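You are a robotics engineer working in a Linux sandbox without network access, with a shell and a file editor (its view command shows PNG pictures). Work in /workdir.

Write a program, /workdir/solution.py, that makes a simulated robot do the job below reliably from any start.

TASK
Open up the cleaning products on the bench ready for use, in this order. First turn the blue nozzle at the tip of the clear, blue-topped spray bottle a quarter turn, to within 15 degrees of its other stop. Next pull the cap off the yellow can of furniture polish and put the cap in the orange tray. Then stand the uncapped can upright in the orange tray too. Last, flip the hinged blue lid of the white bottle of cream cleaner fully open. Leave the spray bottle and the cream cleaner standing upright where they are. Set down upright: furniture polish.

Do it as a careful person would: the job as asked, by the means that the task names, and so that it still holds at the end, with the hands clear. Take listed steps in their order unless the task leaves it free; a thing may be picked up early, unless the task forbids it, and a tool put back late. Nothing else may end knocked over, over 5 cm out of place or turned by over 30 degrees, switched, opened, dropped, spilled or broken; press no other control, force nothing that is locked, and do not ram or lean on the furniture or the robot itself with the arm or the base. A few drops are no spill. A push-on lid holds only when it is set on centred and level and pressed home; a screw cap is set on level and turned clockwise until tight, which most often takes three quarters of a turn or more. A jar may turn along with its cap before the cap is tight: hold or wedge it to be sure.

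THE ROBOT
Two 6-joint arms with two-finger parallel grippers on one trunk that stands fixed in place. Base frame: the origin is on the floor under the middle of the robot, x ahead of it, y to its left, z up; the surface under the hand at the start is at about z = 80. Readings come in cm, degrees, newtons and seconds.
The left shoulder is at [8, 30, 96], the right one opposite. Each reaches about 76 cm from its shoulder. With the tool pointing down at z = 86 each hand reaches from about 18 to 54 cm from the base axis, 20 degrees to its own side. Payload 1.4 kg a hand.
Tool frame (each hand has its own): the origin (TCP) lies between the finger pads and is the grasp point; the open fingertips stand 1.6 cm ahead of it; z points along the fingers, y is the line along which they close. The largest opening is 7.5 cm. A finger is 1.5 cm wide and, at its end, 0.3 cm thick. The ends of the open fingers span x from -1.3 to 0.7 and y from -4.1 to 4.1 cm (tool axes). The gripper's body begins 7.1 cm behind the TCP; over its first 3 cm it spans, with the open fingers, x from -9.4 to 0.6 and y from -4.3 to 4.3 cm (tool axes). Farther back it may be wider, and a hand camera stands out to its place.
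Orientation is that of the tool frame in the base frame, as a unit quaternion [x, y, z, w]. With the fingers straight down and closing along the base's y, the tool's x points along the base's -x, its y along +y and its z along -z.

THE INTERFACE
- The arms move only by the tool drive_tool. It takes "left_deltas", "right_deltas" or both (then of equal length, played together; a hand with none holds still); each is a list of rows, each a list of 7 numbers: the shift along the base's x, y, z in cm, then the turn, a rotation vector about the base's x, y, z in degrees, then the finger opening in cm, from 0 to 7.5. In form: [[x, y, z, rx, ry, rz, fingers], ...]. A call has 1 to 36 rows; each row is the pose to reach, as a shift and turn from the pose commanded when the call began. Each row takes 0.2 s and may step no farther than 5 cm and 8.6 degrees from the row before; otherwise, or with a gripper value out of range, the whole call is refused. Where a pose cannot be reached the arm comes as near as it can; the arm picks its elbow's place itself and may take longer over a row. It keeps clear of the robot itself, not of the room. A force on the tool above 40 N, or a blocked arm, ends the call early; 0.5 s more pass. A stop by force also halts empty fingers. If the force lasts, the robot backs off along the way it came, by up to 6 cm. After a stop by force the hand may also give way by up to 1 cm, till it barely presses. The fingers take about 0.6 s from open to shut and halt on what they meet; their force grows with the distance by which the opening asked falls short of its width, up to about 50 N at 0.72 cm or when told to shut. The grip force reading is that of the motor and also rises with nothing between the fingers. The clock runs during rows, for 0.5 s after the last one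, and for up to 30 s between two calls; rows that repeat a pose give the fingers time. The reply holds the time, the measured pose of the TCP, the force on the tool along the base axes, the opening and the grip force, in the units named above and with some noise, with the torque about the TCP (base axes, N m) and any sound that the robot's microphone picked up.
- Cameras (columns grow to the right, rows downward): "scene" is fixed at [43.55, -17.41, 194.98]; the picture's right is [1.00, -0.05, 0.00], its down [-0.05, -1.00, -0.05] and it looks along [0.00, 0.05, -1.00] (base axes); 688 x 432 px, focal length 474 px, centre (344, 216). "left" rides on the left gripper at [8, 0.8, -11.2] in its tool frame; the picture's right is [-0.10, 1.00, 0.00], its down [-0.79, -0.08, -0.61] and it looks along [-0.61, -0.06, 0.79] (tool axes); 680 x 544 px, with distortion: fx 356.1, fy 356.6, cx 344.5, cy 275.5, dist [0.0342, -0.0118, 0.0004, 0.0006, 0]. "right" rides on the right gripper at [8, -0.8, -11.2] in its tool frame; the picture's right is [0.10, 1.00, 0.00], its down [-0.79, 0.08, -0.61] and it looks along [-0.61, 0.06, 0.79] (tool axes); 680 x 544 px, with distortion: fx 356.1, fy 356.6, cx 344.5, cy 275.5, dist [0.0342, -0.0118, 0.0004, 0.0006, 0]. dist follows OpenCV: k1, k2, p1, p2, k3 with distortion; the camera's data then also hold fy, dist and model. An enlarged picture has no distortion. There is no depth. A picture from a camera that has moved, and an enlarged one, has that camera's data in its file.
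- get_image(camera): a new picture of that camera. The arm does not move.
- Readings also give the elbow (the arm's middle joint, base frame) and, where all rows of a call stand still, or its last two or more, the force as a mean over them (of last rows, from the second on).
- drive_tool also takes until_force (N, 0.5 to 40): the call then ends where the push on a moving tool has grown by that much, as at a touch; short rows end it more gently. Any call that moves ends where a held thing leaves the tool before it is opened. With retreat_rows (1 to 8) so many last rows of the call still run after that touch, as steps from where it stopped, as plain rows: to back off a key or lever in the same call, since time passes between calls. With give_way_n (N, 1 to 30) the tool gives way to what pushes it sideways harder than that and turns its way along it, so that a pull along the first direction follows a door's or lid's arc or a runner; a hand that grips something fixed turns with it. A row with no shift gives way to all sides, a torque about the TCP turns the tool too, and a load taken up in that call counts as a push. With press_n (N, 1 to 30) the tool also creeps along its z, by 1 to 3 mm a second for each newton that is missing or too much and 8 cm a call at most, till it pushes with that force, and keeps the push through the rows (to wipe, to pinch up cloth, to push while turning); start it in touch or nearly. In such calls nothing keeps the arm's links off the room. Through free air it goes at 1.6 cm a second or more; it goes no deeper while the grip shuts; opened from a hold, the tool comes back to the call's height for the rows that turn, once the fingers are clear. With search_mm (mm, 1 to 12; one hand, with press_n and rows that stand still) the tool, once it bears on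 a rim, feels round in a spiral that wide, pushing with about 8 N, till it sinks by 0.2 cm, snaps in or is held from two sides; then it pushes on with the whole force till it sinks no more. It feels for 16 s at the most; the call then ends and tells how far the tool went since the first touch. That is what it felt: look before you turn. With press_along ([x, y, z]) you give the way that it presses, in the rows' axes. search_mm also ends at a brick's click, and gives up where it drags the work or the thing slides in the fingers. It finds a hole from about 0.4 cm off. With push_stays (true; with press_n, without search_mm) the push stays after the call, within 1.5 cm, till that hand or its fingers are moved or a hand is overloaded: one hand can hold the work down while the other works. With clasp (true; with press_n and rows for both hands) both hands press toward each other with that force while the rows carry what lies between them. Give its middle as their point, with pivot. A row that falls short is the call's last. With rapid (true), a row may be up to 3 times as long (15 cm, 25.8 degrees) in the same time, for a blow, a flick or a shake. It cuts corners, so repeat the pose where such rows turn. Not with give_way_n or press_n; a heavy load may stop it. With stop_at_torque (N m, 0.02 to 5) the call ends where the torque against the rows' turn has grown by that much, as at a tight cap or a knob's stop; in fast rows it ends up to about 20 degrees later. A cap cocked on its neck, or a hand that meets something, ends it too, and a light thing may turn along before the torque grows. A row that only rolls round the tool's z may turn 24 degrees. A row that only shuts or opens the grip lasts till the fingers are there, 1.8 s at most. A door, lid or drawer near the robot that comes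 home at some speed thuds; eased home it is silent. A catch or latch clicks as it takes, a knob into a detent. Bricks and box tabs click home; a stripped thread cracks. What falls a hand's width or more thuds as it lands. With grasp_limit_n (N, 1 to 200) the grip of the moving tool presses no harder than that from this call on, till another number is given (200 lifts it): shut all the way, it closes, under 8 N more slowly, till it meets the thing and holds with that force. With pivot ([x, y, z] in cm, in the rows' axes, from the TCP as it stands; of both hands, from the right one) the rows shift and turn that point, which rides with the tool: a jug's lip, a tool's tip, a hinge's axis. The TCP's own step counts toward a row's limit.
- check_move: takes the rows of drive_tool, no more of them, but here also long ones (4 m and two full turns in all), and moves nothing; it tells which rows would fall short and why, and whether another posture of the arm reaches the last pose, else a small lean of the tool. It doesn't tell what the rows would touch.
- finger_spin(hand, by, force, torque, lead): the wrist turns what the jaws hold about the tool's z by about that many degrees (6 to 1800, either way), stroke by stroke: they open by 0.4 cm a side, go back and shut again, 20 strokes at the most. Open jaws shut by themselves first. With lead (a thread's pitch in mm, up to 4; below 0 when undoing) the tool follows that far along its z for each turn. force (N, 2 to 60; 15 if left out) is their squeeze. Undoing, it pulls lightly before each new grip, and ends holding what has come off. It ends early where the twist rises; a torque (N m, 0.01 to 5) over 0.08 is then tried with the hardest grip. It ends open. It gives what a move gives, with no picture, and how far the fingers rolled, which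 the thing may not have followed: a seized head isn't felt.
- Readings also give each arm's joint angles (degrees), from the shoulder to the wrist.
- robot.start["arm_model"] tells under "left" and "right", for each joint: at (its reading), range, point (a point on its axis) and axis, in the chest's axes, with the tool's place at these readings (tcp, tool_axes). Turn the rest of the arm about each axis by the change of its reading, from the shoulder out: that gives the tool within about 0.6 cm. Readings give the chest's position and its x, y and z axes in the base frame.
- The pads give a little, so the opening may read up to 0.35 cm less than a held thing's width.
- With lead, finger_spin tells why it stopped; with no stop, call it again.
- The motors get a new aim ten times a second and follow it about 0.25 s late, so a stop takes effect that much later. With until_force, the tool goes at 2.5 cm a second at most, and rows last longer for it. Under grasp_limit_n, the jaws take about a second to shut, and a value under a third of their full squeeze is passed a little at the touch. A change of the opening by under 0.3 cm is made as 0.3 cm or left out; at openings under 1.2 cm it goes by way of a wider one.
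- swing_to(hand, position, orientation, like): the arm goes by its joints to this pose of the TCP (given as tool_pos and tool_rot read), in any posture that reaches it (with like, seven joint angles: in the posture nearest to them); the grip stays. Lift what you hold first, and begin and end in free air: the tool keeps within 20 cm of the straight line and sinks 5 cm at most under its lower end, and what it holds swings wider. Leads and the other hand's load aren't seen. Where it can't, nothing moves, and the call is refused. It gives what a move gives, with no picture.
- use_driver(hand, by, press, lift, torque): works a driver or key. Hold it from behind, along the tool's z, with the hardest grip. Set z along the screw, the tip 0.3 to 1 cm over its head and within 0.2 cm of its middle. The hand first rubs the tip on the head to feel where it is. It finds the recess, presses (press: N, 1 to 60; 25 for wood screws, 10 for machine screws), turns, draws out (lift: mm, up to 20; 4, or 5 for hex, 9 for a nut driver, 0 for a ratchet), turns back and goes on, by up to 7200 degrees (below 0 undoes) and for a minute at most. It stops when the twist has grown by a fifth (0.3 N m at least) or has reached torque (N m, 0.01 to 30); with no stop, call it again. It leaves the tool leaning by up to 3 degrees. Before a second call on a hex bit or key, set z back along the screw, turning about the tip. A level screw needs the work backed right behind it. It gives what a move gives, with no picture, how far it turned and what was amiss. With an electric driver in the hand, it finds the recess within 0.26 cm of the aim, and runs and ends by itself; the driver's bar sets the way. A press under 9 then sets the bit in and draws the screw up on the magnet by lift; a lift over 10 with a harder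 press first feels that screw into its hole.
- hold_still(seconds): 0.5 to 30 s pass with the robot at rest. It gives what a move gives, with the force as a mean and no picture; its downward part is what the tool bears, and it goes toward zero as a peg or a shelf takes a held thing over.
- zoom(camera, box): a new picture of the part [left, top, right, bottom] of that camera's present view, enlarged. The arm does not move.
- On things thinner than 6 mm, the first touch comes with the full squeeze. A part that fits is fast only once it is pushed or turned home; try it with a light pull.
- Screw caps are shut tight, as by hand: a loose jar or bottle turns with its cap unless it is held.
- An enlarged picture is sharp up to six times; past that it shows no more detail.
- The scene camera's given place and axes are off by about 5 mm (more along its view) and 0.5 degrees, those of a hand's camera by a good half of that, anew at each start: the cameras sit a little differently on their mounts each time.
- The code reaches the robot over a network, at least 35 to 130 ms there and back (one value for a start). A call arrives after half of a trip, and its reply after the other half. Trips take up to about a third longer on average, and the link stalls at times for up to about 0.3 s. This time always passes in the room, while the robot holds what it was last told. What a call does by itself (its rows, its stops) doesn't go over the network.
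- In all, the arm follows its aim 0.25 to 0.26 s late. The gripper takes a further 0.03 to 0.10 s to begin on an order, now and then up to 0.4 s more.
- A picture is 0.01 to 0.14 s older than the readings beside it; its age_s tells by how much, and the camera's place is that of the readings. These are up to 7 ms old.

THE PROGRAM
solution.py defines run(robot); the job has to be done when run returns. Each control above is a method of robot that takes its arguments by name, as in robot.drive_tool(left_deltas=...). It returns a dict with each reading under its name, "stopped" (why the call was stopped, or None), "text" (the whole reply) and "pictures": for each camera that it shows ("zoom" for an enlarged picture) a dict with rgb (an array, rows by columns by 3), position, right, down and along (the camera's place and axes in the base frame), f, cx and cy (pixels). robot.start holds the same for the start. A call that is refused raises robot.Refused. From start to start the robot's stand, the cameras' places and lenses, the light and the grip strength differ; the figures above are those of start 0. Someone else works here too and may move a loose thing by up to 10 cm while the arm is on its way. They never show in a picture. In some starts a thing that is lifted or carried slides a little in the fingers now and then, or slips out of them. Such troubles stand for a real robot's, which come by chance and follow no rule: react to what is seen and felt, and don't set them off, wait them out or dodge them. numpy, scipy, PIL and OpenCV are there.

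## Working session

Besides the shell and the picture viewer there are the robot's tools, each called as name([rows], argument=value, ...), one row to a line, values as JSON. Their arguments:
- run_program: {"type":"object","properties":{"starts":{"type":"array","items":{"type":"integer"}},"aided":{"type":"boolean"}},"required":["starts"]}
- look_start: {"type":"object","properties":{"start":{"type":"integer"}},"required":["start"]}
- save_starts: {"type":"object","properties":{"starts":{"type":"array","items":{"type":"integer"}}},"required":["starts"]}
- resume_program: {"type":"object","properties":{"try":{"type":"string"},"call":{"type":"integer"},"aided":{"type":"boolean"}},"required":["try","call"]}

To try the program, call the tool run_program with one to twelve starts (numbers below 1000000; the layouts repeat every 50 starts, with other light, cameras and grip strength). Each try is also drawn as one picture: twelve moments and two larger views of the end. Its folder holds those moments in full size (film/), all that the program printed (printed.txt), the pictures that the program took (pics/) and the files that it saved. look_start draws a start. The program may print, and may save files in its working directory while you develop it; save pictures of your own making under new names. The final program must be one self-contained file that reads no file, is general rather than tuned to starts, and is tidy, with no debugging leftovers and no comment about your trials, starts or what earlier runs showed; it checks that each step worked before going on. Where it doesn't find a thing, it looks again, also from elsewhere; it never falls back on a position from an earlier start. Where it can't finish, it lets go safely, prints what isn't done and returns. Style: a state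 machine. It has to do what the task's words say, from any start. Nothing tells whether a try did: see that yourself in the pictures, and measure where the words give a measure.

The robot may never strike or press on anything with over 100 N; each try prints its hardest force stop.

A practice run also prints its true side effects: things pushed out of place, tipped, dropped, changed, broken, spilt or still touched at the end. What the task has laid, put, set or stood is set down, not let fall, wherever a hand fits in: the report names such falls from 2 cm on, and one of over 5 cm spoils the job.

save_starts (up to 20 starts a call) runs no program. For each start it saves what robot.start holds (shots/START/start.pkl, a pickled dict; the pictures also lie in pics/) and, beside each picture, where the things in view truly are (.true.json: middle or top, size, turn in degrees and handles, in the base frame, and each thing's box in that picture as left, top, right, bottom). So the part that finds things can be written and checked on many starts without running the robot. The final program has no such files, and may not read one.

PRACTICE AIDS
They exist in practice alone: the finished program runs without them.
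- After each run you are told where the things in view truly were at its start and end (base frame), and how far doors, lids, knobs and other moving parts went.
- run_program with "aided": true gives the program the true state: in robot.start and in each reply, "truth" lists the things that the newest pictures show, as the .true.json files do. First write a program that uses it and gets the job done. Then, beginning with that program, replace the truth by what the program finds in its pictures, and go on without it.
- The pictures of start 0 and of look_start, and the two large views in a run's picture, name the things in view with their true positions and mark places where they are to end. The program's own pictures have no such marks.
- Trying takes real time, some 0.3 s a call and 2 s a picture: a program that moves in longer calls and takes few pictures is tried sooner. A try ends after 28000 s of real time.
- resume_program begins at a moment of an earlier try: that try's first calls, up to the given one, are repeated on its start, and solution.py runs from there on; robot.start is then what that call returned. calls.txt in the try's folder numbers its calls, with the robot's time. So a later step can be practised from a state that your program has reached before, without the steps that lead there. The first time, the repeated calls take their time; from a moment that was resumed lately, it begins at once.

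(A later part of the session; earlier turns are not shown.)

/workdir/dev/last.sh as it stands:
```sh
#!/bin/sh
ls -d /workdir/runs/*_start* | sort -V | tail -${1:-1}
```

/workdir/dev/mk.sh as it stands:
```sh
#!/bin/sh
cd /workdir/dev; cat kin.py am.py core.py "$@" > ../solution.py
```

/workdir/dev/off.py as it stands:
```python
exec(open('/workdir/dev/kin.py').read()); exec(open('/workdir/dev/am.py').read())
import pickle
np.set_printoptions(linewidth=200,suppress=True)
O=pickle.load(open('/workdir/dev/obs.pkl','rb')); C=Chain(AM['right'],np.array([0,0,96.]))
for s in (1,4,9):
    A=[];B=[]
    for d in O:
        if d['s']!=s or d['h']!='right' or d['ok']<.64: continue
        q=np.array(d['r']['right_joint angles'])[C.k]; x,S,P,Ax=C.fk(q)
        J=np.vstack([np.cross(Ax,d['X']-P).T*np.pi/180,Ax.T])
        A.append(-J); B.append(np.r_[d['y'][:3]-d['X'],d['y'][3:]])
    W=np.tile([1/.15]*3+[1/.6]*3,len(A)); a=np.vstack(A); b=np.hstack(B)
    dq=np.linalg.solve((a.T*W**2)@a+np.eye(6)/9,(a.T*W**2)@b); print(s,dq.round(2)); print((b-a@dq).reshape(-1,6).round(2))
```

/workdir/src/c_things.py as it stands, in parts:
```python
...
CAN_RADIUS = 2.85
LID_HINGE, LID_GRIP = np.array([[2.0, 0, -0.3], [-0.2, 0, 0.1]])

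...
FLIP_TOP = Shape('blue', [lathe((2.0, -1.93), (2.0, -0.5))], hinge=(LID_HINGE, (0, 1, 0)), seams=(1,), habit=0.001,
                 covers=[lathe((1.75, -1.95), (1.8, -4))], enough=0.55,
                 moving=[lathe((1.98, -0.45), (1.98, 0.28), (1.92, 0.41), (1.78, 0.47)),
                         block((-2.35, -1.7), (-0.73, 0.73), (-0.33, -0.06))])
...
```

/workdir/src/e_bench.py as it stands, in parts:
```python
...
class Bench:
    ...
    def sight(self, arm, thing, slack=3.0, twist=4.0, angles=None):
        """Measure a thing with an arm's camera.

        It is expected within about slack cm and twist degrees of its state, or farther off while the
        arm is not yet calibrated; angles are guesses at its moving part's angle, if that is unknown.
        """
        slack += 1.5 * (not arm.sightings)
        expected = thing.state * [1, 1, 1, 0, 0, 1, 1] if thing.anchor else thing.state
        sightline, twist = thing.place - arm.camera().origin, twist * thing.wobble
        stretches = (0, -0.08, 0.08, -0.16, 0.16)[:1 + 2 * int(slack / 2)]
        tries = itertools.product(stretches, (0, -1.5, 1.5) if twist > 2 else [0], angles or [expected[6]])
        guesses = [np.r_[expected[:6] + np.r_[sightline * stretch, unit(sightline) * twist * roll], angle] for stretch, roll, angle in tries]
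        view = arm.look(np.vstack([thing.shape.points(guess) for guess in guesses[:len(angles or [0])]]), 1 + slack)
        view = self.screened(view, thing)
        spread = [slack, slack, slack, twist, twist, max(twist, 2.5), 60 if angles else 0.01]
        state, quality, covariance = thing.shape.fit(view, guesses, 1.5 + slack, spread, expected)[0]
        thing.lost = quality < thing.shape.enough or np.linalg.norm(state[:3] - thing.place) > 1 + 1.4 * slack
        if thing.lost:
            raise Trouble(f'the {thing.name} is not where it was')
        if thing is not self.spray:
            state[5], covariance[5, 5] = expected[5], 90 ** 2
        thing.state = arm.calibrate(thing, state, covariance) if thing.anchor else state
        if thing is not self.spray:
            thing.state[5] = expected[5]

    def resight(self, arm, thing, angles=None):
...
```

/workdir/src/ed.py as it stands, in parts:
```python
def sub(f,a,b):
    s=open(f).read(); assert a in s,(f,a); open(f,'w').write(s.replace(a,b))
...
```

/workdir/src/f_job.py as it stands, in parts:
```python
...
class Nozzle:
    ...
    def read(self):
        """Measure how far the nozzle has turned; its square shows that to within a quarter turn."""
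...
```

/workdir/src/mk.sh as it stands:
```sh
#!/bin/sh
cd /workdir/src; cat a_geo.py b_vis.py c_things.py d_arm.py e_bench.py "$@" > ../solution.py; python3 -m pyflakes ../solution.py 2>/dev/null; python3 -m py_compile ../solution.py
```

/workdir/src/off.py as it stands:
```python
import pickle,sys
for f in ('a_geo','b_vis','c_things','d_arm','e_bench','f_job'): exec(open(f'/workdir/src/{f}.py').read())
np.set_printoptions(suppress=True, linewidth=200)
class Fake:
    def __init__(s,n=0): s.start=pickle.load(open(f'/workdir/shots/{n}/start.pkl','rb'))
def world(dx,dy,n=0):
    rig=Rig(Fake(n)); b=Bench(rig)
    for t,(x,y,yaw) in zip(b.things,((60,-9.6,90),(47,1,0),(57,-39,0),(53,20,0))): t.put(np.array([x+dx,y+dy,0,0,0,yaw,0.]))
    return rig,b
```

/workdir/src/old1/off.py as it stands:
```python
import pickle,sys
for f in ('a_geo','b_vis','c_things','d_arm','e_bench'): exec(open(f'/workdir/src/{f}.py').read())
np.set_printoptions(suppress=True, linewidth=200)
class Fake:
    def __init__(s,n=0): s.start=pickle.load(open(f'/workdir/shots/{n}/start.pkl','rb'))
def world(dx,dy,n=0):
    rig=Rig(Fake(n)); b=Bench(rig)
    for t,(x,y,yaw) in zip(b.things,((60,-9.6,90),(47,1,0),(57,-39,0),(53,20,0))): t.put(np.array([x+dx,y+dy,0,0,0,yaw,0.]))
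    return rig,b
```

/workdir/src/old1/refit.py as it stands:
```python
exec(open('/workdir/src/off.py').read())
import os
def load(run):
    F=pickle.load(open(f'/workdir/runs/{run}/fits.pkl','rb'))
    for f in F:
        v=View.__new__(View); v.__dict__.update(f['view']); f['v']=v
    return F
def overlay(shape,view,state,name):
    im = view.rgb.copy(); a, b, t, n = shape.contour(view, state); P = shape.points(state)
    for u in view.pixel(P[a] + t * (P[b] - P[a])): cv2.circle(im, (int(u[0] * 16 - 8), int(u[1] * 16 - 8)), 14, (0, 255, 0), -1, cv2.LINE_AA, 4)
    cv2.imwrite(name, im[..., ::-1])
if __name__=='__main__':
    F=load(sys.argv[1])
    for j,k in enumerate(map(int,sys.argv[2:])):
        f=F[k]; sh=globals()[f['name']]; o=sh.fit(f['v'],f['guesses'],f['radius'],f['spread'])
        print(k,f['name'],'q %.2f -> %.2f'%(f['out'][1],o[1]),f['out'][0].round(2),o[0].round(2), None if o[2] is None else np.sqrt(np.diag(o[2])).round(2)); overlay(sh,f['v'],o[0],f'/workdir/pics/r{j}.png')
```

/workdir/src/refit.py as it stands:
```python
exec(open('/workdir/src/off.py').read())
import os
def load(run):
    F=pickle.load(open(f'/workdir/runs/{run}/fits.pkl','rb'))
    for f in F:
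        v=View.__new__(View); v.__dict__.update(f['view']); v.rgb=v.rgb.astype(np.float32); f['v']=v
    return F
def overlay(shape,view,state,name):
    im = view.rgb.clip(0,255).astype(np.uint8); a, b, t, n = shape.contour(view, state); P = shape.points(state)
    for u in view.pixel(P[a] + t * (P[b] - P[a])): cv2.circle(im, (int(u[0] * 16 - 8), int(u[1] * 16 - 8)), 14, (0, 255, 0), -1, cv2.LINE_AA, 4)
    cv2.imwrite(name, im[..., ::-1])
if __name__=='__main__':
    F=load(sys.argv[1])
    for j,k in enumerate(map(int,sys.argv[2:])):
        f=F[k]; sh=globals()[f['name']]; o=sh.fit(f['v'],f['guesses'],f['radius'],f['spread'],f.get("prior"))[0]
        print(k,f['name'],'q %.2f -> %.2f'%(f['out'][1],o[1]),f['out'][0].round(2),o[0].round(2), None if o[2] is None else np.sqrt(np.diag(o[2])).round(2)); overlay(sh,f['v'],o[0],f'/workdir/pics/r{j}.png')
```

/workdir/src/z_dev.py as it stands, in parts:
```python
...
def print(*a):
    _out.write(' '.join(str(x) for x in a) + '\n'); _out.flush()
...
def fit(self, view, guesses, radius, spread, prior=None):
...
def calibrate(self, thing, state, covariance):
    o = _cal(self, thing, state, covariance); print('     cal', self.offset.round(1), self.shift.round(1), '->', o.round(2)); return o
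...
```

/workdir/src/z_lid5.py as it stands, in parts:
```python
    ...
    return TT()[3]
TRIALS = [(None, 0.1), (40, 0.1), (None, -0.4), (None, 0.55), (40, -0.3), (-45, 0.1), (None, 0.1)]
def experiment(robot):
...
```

```bash
cd /workdir; d=runs/052_start649; grep "FLIP_TOP\|look\|^X" $d/out.txt | tail -12 | cut -c1-170; cd src; cat > t32.py <<'E'
import os; os.environ['OPENBLAS_NUM_THREADS']='1'
exec(open('/workdir/src/refit.py').read().split("if __name__")[0])
rows=[]
for run in sys.argv[1:]:
    for k,f in enumerate(load(run)):
        if f['name']=='FLIP_TOP' and f['prior'] is not None and (f['out'][1]<0.8 or f['out'][0][6]>100):
            row=[]
            for plain,yaw in ((0,0),(0.3,0),(0.6,0),(0.3,10)):
                FLIP_TOP.plain=plain; sp=list(f['spread']); sp[5]=max(sp[5],yaw)
                o=FLIP_TOP.fit(f['v'],f['guesses'],f['radius'],sp,f['prior'])[0]
                row.append('q%.2f a%5.1f y%5.1f d%.1f'%(o[1],o[0][6],o[0][5],np.linalg.norm((o[0]-f['out'][0])[:3])))
            print(run[-3:],k,*row,sep=' | ')
E
python3 t32.py 052_start649 052_start531 051_start649 051_start531 046_start531
```

```text
  fit25 FLIP_TOP scene q 0.95 [ 51.71 -29.96 100.99  -0.02  -0.02   9.5   -0.  ]
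  fit26 FLIP_TOP right q 0.84 [ 51.75 -29.94 100.84  -0.36   0.51  11.29  -0.  ] d [ 0.05  0.02 -0.16 -0.36  0.51  1.79 -0.  ]
  fit27 FLIP_TOP right q 0.88 [ 51.66 -29.71 100.87  -0.23   0.15   9.56   0.  ] d [-0.06  0.24 -0.01 -0.23  0.15  0.06  0.  ]
  fit28 FLIP_TOP right q 0.85 [ 51.64 -29.74 100.93  -0.32   0.19   9.6    0.  ] d [-0.01 -0.    0.04 -0.32  0.19  0.1   0.  ]
X (-45, 8, 24) 0.1 prised 18.7 0 [-0.2  0.   0.   2. ] end 18.7 shift [-0.2  0.   0.   2. ] 0 
  fit29 FLIP_TOP scene q 0.95 [ 51.55 -30.   100.98  -0.02  -0.02  11.41  -0.  ]
  fit30 FLIP_TOP right q 0.88 [ 51.62 -29.89 101.01   0.3    0.52  10.1    0.  ] d [ 0.07  0.11  0.01  0.3   0.52 -1.31  0.  ]
  fit31 FLIP_TOP right q 0.90 [ 51.55 -30.13 101.     0.25   0.14  11.54   0.  ] d [-0.07 -0.22 -0.01  0.25  0.14  0.14  0.  ]
  fit32 FLIP_TOP right q 0.90 [ 51.51 -30.14 101.03   0.38   0.19  11.82   0.  ] d [-0.04 -0.02  0.03  0.38  0.19  0.41  0.  ]
  fit33 FLIP_TOP right q 0.74 [ 51.64 -30.15 100.92  -0.46   1.13  11.89  30.19] d [ 0.13 -0.02 -0.08 -0.46  1.13  0.48 -1.81]
  fit34 FLIP_TOP right q 0.55 [ 51.64 -30.08 101.03  -0.    -0.18  11.44  30.  ] d [ 0.01  0.06  0.08 -0.   -0.18  0.03 -0.19]
X (55, 6, 32) 0.1 prised 29.7 0 [0. 0. 0. 0.] end 29.7 shift [0. 0. 0. 0.] 0 the cream cleaner is not where it was
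649 | 6 | q0.80 a -0.0 y -0.7 d0.0 | q0.89 a  0.0 y -0.4 d0.0 | q0.89 a  0.0 y -0.4 d0.0 | q0.91 a  0.0 y  3.0 d0.0
649 | 33 | q0.74 a 30.2 y 11.9 d0.0 | q0.82 a 30.2 y 12.5 d0.0 | q0.86 a 30.2 y 12.4 d0.1 | q0.84 a 30.1 y 12.8 d0.0
649 | 34 | q0.55 a 30.0 y 11.4 d0.0 | q0.87 a 30.1 y 12.3 d0.1 | q0.88 a 30.1 y 12.2 d0.1 | q0.86 a 30.1 y 12.8 d0.1
531 | 37 | q0.72 a 25.7 y 17.0 d0.0 | q0.83 a 25.5 y 17.8 d0.0 | q0.85 a 25.5 y 17.8 d0.0 | q0.85 a 25.4 y 19.3 d0.0
531 | 38 | q0.56 a 25.6 y 16.2 d0.0 | q0.86 a 25.3 y 16.9 d0.0 | q0.88 a 25.4 y 17.0 d0.1 | q0.87 a 25.4 y 19.5 d0.1
531 | 39 | q0.70 a 25.4 y 16.1 d0.0 | q0.78 a 25.4 y 16.2 d0.0 | q0.79 a 25.3 y 16.4 d0.0 | q0.79 a 25.3 y 18.1 d0.0
531 | 40 | q0.58 a153.2 y 17.9 d0.0 | q0.77 a150.9 y 16.9 d0.5 | q0.83 a150.8 y 17.0 d0.5 | q0.73 a151.2 y 18.3 d0.2
649 | 8 | q0.68 a 24.9 y  2.7 d0.0 | q0.83 a 24.8 y  2.9 d0.0 | q0.84 a 24.8 y  2.6 d0.0 | q0.84 a 24.9 y  5.6 d0.0
649 | 9 | q0.65 a 25.0 y  0.9 d0.0 | q0.78 a 25.1 y  1.3 d0.1 | q0.79 a 25.2 y  1.4 d0.1 | q0.88 a 24.9 y  7.8 d0.1
649 | 10 | q0.71 a 25.0 y  0.9 d0.0 | q0.76 a 25.0 y  0.4 d0.0 | q0.77 a 25.1 y  0.5 d0.0 | q0.78 a 24.8 y  5.0 d0.0
649 | 11 | q0.69 a149.4 y  5.0 d0.0 | q0.78 a150.0 y  5.7 d0.0 | q0.86 a151.3 y  4.7 d0.2 | q0.77 a150.1 y  5.9 d0.1
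531 | 8 | q0.73 a 28.0 y -4.4 d0.0 | q0.82 a 27.9 y -4.6 d0.0 | q0.84 a 27.8 y -4.7 d0.0 | q0.81 a 27.9 y -5.7 d0.0
531 | 9 | q0.72 a 27.5 y -3.0 d0.0 | q0.82 a 27.7 y -3.6 d0.0 | q0.87 a 27.8 y -3.8 d0.1 | q0.83 a 27.8 y -5.3 d0.0
531 | 10 | q0.74 a 27.7 y -3.7 d0.0 | q0.81 a 27.7 y -3.5 d0.0 | q0.81 a 27.6 y -3.5 d0.0 | q0.81 a 27.8 y -4.6 d0.0
531 | 11 | q0.73 a153.0 y -7.0 d0.0 | q0.76 a152.9 y -7.0 d0.0 | q0.79 a152.9 y -7.0 d0.0 | q0.75 a152.9 y -7.3 d0.0
531 | 79 | q0.79 a  3.2 y -2.0 d0.0 | q0.81 a  3.4 y -1.8 d0.0 | q0.86 a  3.3 y -1.8 d0.1 | q0.81 a  3.4 y -1.8 d0.0
531 | 97 | q0.78 a 12.4 y -2.0 d0.0 | q0.74 a 15.1 y -2.2 d0.0 | q0.83 a 12.0 y -2.2 d0.0 | q0.74 a 15.0 y  0.4 d0.0
531 | 104 | q0.56 a  9.6 y -1.1 d0.0 | q0.68 a  9.6 y -1.1 d0.0 | q0.66 a  9.6 y -1.2 d0.1 | q0.68 a  9.6 y -0.1 d0.0
531 | 111 | q0.57 a  9.7 y  1.5 d0.0 | q0.58 a  9.7 y  1.7 d0.2 | q0.62 a  9.7 y  1.4 d0.4 | q0.58 a  9.7 y  3.1 d0.3
531 | 118 | q0.55 a  9.8 y  1.2 d0.0 | q0.59 a  9.8 y  1.8 d0.4 | q0.67 a  9.8 y  1.6 d0.5 | q0.62 a  9.8 y  4.1 d0.4
```

```bash
cd /workdir/src; cat > e20.py <<'E'
from ed import *
sub('c_things.py','(1.8, -4))], enough=0.55,','(1.8, -4))], plain=0.5, enough=0.55,')
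sub('c_things.py','[-0.2, 0, 0.1]','[-0.2, 0, 0.45]')
sub('e_bench.py','''        spread = [slack, slack, slack, twist, twist, max(twist, 2.5), 60 if angles else 0.01]
''','''        spread = [slack, slack, slack, twist, twist, *((6, 60) if angles else (max(twist, 2.5), 0.01))]
''')
sub('e_bench.py','''        if thing is not self.spray:
            state[5], covariance[5, 5] = expected[5], 90 ** 2
        thing.state = arm.calibrate(thing, state, covariance) if thing.anchor else state
        if thing is not self.spray:
            thing.state[5] = expected[5]
''','''        yaw = state[5] if angles else expected[5]
        if thing is not self.spray:
            state[5], covariance[5, 5] = expected[5], 90 ** 2
        thing.state = arm.calibrate(thing, state, covariance) if thing.anchor else state
        if thing is not self.spray:
            thing.state[5] = yaw
''')
sub('z_lid5.py',"TRIALS = [","TRIALS = [(None, 0.45), (None, 0.7), (None, 0.9), (None, 1.1), (None, 0.3), (40, 0.5), (None, 0.45)] or [")
E
python3 e20.py; ./mk.sh f_job.py g_main.py z_dev.py z_lid5.py
cat > t33.py <<'E'
import os; os.environ['OPENBLAS_NUM_THREADS']='1'
exec(open('/workdir/src/refit.py').read().split("if __name__")[0])
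for run in sys.argv[1:]:
    row=[]
    for k,f in enumerate(load(run)):
        if f['name']=='FLIP_TOP' and f['prior'] is None and (k<8 or f['out'][0][6]>100):
            o=FLIP_TOP.fit(f['v'],f['guesses'],f['radius'],f['spread'],f['prior'])[0]
            row.append('q%.2f->%.2f y%.1f->%.1f d%.2f'%(f['out'][1],o[1],f['out'][0][5],o[0][5],np.linalg.norm((o[0]-f['out'][0])[:3])))
    print(run[-4:],*row[:1],*row[-1:],sep=' | ')
E
python3 t33.py $(cd ../runs; ls -d 044*)
```

```text
1101 | q0.89->0.90 y-1.4->-1.3 d0.28 | q0.78->0.91 y-1.6->-0.7 d0.41
1207 | q0.90->0.92 y-0.9->-1.0 d0.25 | q0.81->0.90 y-0.6->-0.4 d0.19
1313 | q0.93->0.93 y-1.1->-1.1 d0.43 | q0.79->0.88 y-0.9->-0.2 d0.16
1419 | q0.90->0.89 y-0.6->-0.9 d0.67 | q0.87->0.95 y0.3->0.4 d0.27
1525 | q0.92->0.93 y-1.7->-1.2 d0.16 | q0.83->0.90 y-1.1->-0.7 d0.25
1631 | q0.93->0.93 y-1.3->-1.1 d0.50 | q0.80->0.90 y-1.1->-0.5 d0.30
1737 | q0.89->0.88 y0.5->1.3 d0.31 | q0.88->0.92 y-0.9->-0.8 d0.12
1843 | q0.92->0.89 y-1.1->-1.4 d0.50 | q0.90->0.94 y-0.3->-0.3 d0.17
1949 | q0.89->0.92 y0.1->0.1 d0.35 | q0.82->0.90 y0.1->0.2 d0.15
2054 | q0.93->0.94 y1.7->1.3 d0.11 | q0.82->0.86 y-1.4->-1.2 d0.07
2160 | q0.93->0.94 y-0.8->-0.7 d0.30 | q0.82->0.89 y-1.0->-0.6 d0.11
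2266 | q0.89->0.87 y-1.2->-1.4 d0.36 | q0.81->0.88 y-0.8->-0.4 d0.55
```

run_program(starts=[606,612,624], aided=true)

```text
start 606: the program ran to its end; ended at 417 s after 293 calls; force stops 0; side effects: none; picture: runs/053_start606/film.png
truly, at the start (base frame, cm): blue nozzle middle [65.0, -9.6, 106.4], turned to 0.0 degrees (shut 0.0, open 90.0); furniture polish can middle [52.0, 1.0, 89.7], turned -90.0 degrees; tray top [58.0, 20.0, 80.4], turned 0.0 degrees; cream cleaner flip lid middle [62.0, -39.0, 101.0], turned to -0.0 degrees (shut 0.0, open 150.0); plastic tray middle [58.0, 20.0, 82.6], turned 0.0 degrees; cream cleaner middle [62.0, -39.0, 90.3], turned -90.0 degrees; checked cloth middle [63.4, 21.0, 80.7], its own corners [[69.6, 27.7, 80.9], [69.2, 28.0, 81.0], [69.4, 26.2, 81.3], [68.9, 26.1, 81.3]], 26% lying open; blue-topped spray bottle middle [65.0, -15.0, 90.7], turned -90.0 degrees; lid middle [52.0, 1.0, 99.0], turned -90.0 degrees; spray head middle [65.0, -14.8, 94.1], turned -90.0 degrees; blue trigger middle [65.0, -9.5, 102.8], turned to -0.0 degrees (shut 0.0, open 30.0); top drawer middle [69.0, 37.0, 68.6], slid to 0.0 (shut 0.0, open 47.5); second drawer middle [69.0, 37.0, 56.4], slid to 0.0 (shut 0.0, open 47.5)
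truly, at the end (base frame, cm): blue nozzle middle [65.0, -9.6, 106.4], turned to 0.0 degrees (shut 0.0, open 90.0); furniture polish can middle [52.0, 1.0, 89.7], turned -90.0 degrees; tray top [58.0, 20.0, 80.4], turned 0.0 degrees; cream cleaner flip lid middle [65.9, -38.9, 101.4], turned to 150.0 degrees (shut 0.0, open 150.0); cream cleaner middle [61.9, -39.0, 90.3], turned -89.0 degrees; spray head middle [65.0, -14.8, 94.1], turned -90.0 degrees; blue-topped spray bottle middle [65.0, -15.0, 90.7], turned -90.0 degrees; blue trigger middle [65.0, -9.5, 102.8], turned to -0.0 degrees (shut 0.0, open 30.0); lid middle [52.0, 1.0, 99.0], turned -90.0 degrees; sponge middle [89.0, -31.0, 81.6]; nail brush middle [90.0, -44.0, 81.7], turned -20.0 degrees
truly, parts that move: blue nozzle turns from 0 (shut) to 90 (open) degrees: 0 at the start, 0 to 0 on the way, 0 at the end; cream cleaner flip lid turns from 0 (shut) to 150 (open) degrees: -0 at the start, -0 to 150 on the way, 150 at the end; blue trigger turns from 0 (shut) to 30 (open) degrees: -0 at the start, -0 to -0 on the way, -0 at the end; top drawer slides from 0 (shut) to 475 (open) mm: 0 at the start, 0 to 0 on the way, 0 at the end; second drawer slides from 0 (shut) to 475 (open) mm: 0 at the start, 0 to 0 on the way, 0 at the end; kitchen cleaner trigger turns from 0 (shut) to 20 (open) degrees: -0 at the start, -0 to -0 on the way, -0 at the end

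start 612: the program ran to its end; ended at 418 s after 314 calls; force stops 0; side effects: none; picture: runs/053_start612/film.png
truly, at the start (base frame, cm): blue nozzle middle [55.0, -4.6, 106.4], turned to 0.0 degrees (shut 0.0, open 90.0); furniture polish can middle [42.0, 6.0, 89.7], turned -90.0 degrees; tray top [48.0, 25.0, 80.4], turned 0.0 degrees; cream cleaner flip lid middle [52.0, -34.0, 101.0], turned to -0.0 degrees (shut 0.0, open 150.0); plastic tray middle [48.0, 25.0, 82.6], turned 0.0 degrees; cream cleaner middle [52.0, -34.0, 90.3], turned -90.0 degrees; checked cloth middle [53.4, 26.0, 80.7], its own corners [[59.6, 32.7, 80.9], [59.2, 33.0, 81.0], [59.4, 31.2, 81.3], [58.9, 31.1, 81.3]], 26% lying open; blue-topped spray bottle middle [55.0, -10.0, 90.7], turned -90.0 degrees; lid middle [42.0, 6.0, 99.0], turned -90.0 degrees; spray head middle [55.0, -9.8, 94.1], turned -90.0 degrees; blue trigger middle [55.0, -4.5, 102.8], turned to -0.0 degrees (shut 0.0, open 30.0); sponge middle [79.0, -26.0, 81.6]; measuring jug middle [82.5, 20.0, 87.2], turned 110.0 degrees
truly, at the end (base frame, cm): blue nozzle middle [55.0, -4.6, 106.4], turned to 0.0 degrees (shut 0.0, open 90.0); furniture polish can middle [42.0, 6.0, 89.7], turned -90.0 degrees; tray top [48.0, 25.0, 80.4], turned 0.0 degrees; cream cleaner flip lid middle [55.8, -34.1, 101.4], turned to 150.0 degrees (shut 0.0, open 150.0); cream cleaner middle [51.9, -34.0, 90.3], turned -91.0 degrees; spray head middle [55.0, -9.8, 94.1], turned -90.0 degrees; blue-topped spray bottle middle [55.0, -10.0, 90.7], turned -90.0 degrees; blue trigger middle [55.0, -4.5, 102.8], turned to -0.0 degrees (shut 0.0, open 30.0); lid middle [42.0, 6.0, 99.0], turned -90.0 degrees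; plastic tray middle [48.0, 25.0, 82.6], turned 0.0 degrees; sponge middle [79.0, -26.0, 81.6]; nail brush middle [80.0, -39.0, 81.7], turned -20.0 degrees; checked cloth middle [53.4, 26.0, 80.7], its own corners [[59.6, 32.7, 80.9], [59.2, 33.0, 81.0], [59.4, 31.2, 81.3], [58.9, 31.1, 81.3]], 26% lying open
truly, parts that move: blue nozzle turns from 0 (shut) to 90 (open) degrees: 0 at the start, 0 to 0 on the way, 0 at the end; cream cleaner flip lid turns from 0 (shut) to 150 (open) degrees: -0 at the start, -0 to 150 on the way, 150 at the end; blue trigger turns from 0 (shut) to 30 (open) degrees: -0 at the start, -0 to -0 on the way, -0 at the end

start 624: the program ran to its end; ended at 379 s after 283 calls; force stops 0; side effects: none; picture: runs/053_start624/film.png
truly, at the start (base frame, cm): blue nozzle middle [60.0, -4.6, 106.4], turned to 0.0 degrees (shut 0.0, open 90.0); furniture polish can middle [47.0, 6.0, 89.7], turned -90.0 degrees; tray top [53.0, 25.0, 80.4], turned 0.0 degrees; cream cleaner flip lid middle [57.0, -34.0, 101.0], turned to -0.0 degrees (shut 0.0, open 150.0); plastic tray middle [53.0, 25.0, 82.6], turned 0.0 degrees; cream cleaner middle [57.0, -34.0, 90.3], turned -90.0 degrees; checked cloth middle [58.4, 26.0, 80.7], its own corners [[64.6, 32.7, 80.9], [64.2, 33.0, 81.0], [64.4, 31.2, 81.3], [63.9, 31.1, 81.3]], 26% lying open; lid middle [47.0, 6.0, 99.0], turned -90.0 degrees; blue-topped spray bottle middle [60.0, -10.0, 90.7], turned -90.0 degrees; spray head middle [60.0, -9.8, 94.1], turned -90.0 degrees; blue trigger middle [60.0, -4.5, 102.8], turned to -0.0 degrees (shut 0.0, open 30.0); second drawer middle [64.0, 42.0, 56.4], slid to 0.0 (shut 0.0, open 47.5)
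truly, at the end (base frame, cm): blue nozzle middle [60.0, -4.6, 106.4], turned to 0.0 degrees (shut 0.0, open 90.0); furniture polish can middle [47.0, 6.0, 89.7], turned -90.0 degrees; tray top [53.0, 25.0, 80.4], turned 0.0 degrees; cream cleaner flip lid middle [60.8, -34.1, 101.4], turned to 150.0 degrees (shut 0.0, open 150.0); cream cleaner middle [56.9, -34.0, 90.3], turned -91.0 degrees; spray head middle [60.0, -9.8, 94.1], turned -90.0 degrees; blue-topped spray bottle middle [60.0, -10.0, 90.7], turned -90.0 degrees; blue trigger middle [60.0, -4.5, 102.8], turned to -0.0 degrees (shut 0.0, open 30.0); lid middle [47.0, 6.0, 99.0], turned -90.0 degrees; sponge middle [84.0, -26.0, 81.6]; nail brush middle [85.0, -39.0, 81.7], turned -20.0 degrees; plastic tray middle [53.0, 25.0, 82.6], turned 0.0 degrees
truly, parts that move: blue nozzle turns from 0 (shut) to 90 (open) degrees: 0 at the start, 0 to 0 on the way, 0 at the end; cream cleaner flip lid turns from 0 (shut) to 150 (open) degrees: -0 at the start, -0 to 150 on the way, 150 at the end; blue trigger turns from 0 (shut) to 30 (open) degrees: -0 at the start, -0 to -0 on the way, -0 at the end; second drawer slides from 0 (shut) to 475 (open) mm: 0 at the start, 0 to 0 on the way, 0 at the end; kitchen cleaner trigger turns from 0 (shut) to 20 (open) degrees: -0 at the start, -0 to -0 on the way, -0 at the end
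```

```bash
cd /workdir; for d in $(dev/last.sh 3); do echo $d; grep "^X\|Error\|Trouble\|Refused\|  look" $d/out.txt | cut -c1-200; done
```

```text
/workdir/runs/053_start606
X (55, 0, 32) 0.45 prised 31.0 0 [0. 0. 0. 0.] end 31.0 shift [0. 0. 0. 0.] 0 
X (55, 6, 32) 0.7 prised 31.4 0 [0. 0. 0. 0.] end 31.4 shift [0. 0. 0. 0.] 0 
X (55, 6, 32) 0.9 prised 31.9 0 [0. 0. 0. 0.] end 31.9 shift [0. 0. 0. 0.] 0 
X (55, 6, 32) 1.1 prised None None [0. 0. 0. 0.] end -0.0 shift [0. 0. 0. 0.] 0 the fingers missed the lid
X (55, 6, 32) 0.3 prised 32.9 0 [-0.1  0.   0.   1. ] end 32.9 shift [-0.1  0.   0.   1. ] 0 
X (40, 8, 24) 0.5 prised 21.3 0 [0. 0. 0. 0.] end 21.3 shift [0. 0. 0. 0.] 0 
  look 33.1
  look 152.5
X (55, 6, 32) 0.45 prised 32.8 0 [0. 0. 0. 0.] end 150.0 shift [0. 0. 0. 0.] 0 
/workdir/runs/053_start612
X (55, 6, 32) 0.45 prised 32.8 0 [0. 0. 0. 0.] end 32.8 shift [0. 0. 0. 0.] 0 
X (55, 6, 32) 0.7 prised 32.7 0 [0. 0. 0. 0.] end 32.7 shift [0. 0. 0. 0.] 0 
X (55, 6, 32) 0.9 prised 30.5 0 [-0.1  0.   0.  -1. ] end 30.5 shift [-0.1  0.   0.  -1. ] 0 
X (55, 6, 32) 1.1 prised None None [0. 0. 0. 0.] end -0.0 shift [0. 0. 0. 0.] 0 the fingers missed the lid
X (55, 6, 32) 0.3 prised 31.2 0 [0. 0. 0. 0.] end 31.2 shift [0. 0. 0. 0.] 0 
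X (40, 8, 24) 0.5 prised 22.3 0 [0. 0. 0. 0.] end 22.3 shift [0. 0. 0. 0.] 0 
  look 32.5
  look 152.0
X (55, 6, 32) 0.45 prised 32.1 0 [0. 0. 0. 0.] end 150.0 shift [0. 0. 0. 0.] 0 
/workdir/runs/053_start624
X (55, 6, 32) 0.45 prised 30.1 0 [0. 0. 0. 0.] end 30.1 shift [0. 0. 0. 0.] 0 
X (55, 6, 32) 0.7 prised 31.9 0 [0. 0. 0. 0.] end 31.9 shift [0. 0. 0. 0.] 0 
X (55, 6, 32) 0.9 prised 31.0 0 [-0.1  0.   0.  -1. ] end 31.0 shift [-0.1  0.   0.  -1. ] 0 
X (55, 6, 32) 1.1 prised None None [0. 0. 0. 0.] end -0.0 shift [0. 0. 0. 0.] 0 the fingers missed the lid
X (55, 6, 32) 0.3 prised 31.9 0 [0. 0. 0. 0.] end 31.9 shift [0. 0. 0. 0.] 0 
X (40, 8, 24) 0.5 prised 20.2 0 [0. 0. 0. 1.] end 20.2 shift [0. 0. 0. 1.] 0 
  look 31.0
  look 152.7
X (55, 6, 32) 0.45 prised 30.7 0 [ 0.  0.  0. -1.] end 150.0 shift [ 0.  0.  0. -1.] 0 
```

```bash
cd /workdir; ls; ls src; wc -l src/*.py; cat src/mk.sh
```

```text
__pycache__
dev
mont.py
pics
runs
shots
solution.py
src
start0
tab.py
a_geo.py
b_vis.bak
b_vis.py
c_things.py
d_arm.py
e1.py
e10.py
e11.py
e12.py
e13.py
e14.py
e15.py
e16.py
e17.py
e18.py
e19.py
e2.py
e20.py
e3.py
e4.py
e5.py
e6.py
e7.py
e8.py
e9.py
e_bench.py
ed.py
f_job.py
f_job_before_rock.py
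f_job_dbg.py
f_job_flick.py
g_main.py
mk.sh
off.py
old1
refit.py
t1.py
t10.py
t11.py
t12.py
t13.py
t14.py
t15.py
t16.py
t17.py
t18.py
t19.py
t2.py
t20.py
t21.py
t22.py
t23.py
t24.py
t25.py
t26.py
t27.py
t28.py
t29.py
t3.py
t30.py
t31.py
t32.py
t33.py
t4.py
t5.py
t6.py
t7.py
t8.py
t9.py
x0.py
x1.py
x2.py
x3.py
x4.py
x5.py
x6.py
z_dev.py
z_fault.py
z_lid1.py
z_lid2.py
z_lid3.py
z_lid4.py
z_lid5.py
z_pull.py
   167 src/a_geo.py
   224 src/b_vis.py
   103 src/c_things.py
   254 src/d_arm.py
    34 src/e1.py
    21 src/e10.py
     9 src/e11.py
    17 src/e12.py
     6 src/e13.py
   120 src/e14.py
    34 src/e15.py
    19 src/e16.py
    58 src/e17.py
     5 src/e18.py
   107 src/e19.py
     2 src/e2.py
    19 src/e20.py
   124 src/e3.py
    85 src/e4.py
   149 src/e5.py
    66 src/e6.py
     5 src/e7.py
   147 src/e8.py
     7 src/e9.py
   258 src/e_bench.py
     4 src/ed.py
   473 src/f_job.py
   429 src/f_job_before_rock.py
   272 src/f_job_dbg.py
   446 src/f_job_flick.py
   154 src/g_main.py
     9 src/off.py
    16 src/refit.py
    12 src/t1.py
    33 src/t10.py
    21 src/t11.py
    15 src/t12.py
    10 src/t13.py
    14 src/t14.py
    19 src/t15.py
    15 src/t16.py
    25 src/t17.py
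     6 src/t18.py
    21 src/t19.py
    10 src/t2.py
    19 src/t20.py
    12 src/t21.py
     9 src/t22.py
    16 src/t23.py
    41 src/t24.py
     6 src/t25.py
    26 src/t26.py
    13 src/t27.py
    16 src/t28.py
    18 src/t29.py
    33 src/t3.py
    13 src/t30.py
     9 src/t31.py
    12 src/t32.py
     9 src/t33.py
    25 src/t4.py
    18 src/t5.py
    29 src/t6.py
     8 src/t7.py
    21 src/t8.py
    13 src/t9.py
    11 src/x0.py
    32 src/x1.py
    23 src/x2.py
     8 src/x3.py
    37 src/x4.py
     4 src/x5.py
    26 src/x6.py
   110 src/z_dev.py
    50 src/z_fault.py
    31 src/z_lid1.py
    54 src/z_lid2.py
    32 src/z_lid3.py
    52 src/z_lid4.py
    57 src/z_lid5.py
     6 src/z_pull.py
  4943 total
#!/bin/sh
cd /workdir/src; cat a_geo.py b_vis.py c_things.py d_arm.py e_bench.py "$@" > ../solution.py; python3 -m pyflakes ../solution.py 2>/dev/null; python3 -m py_compile ../solution.py
```

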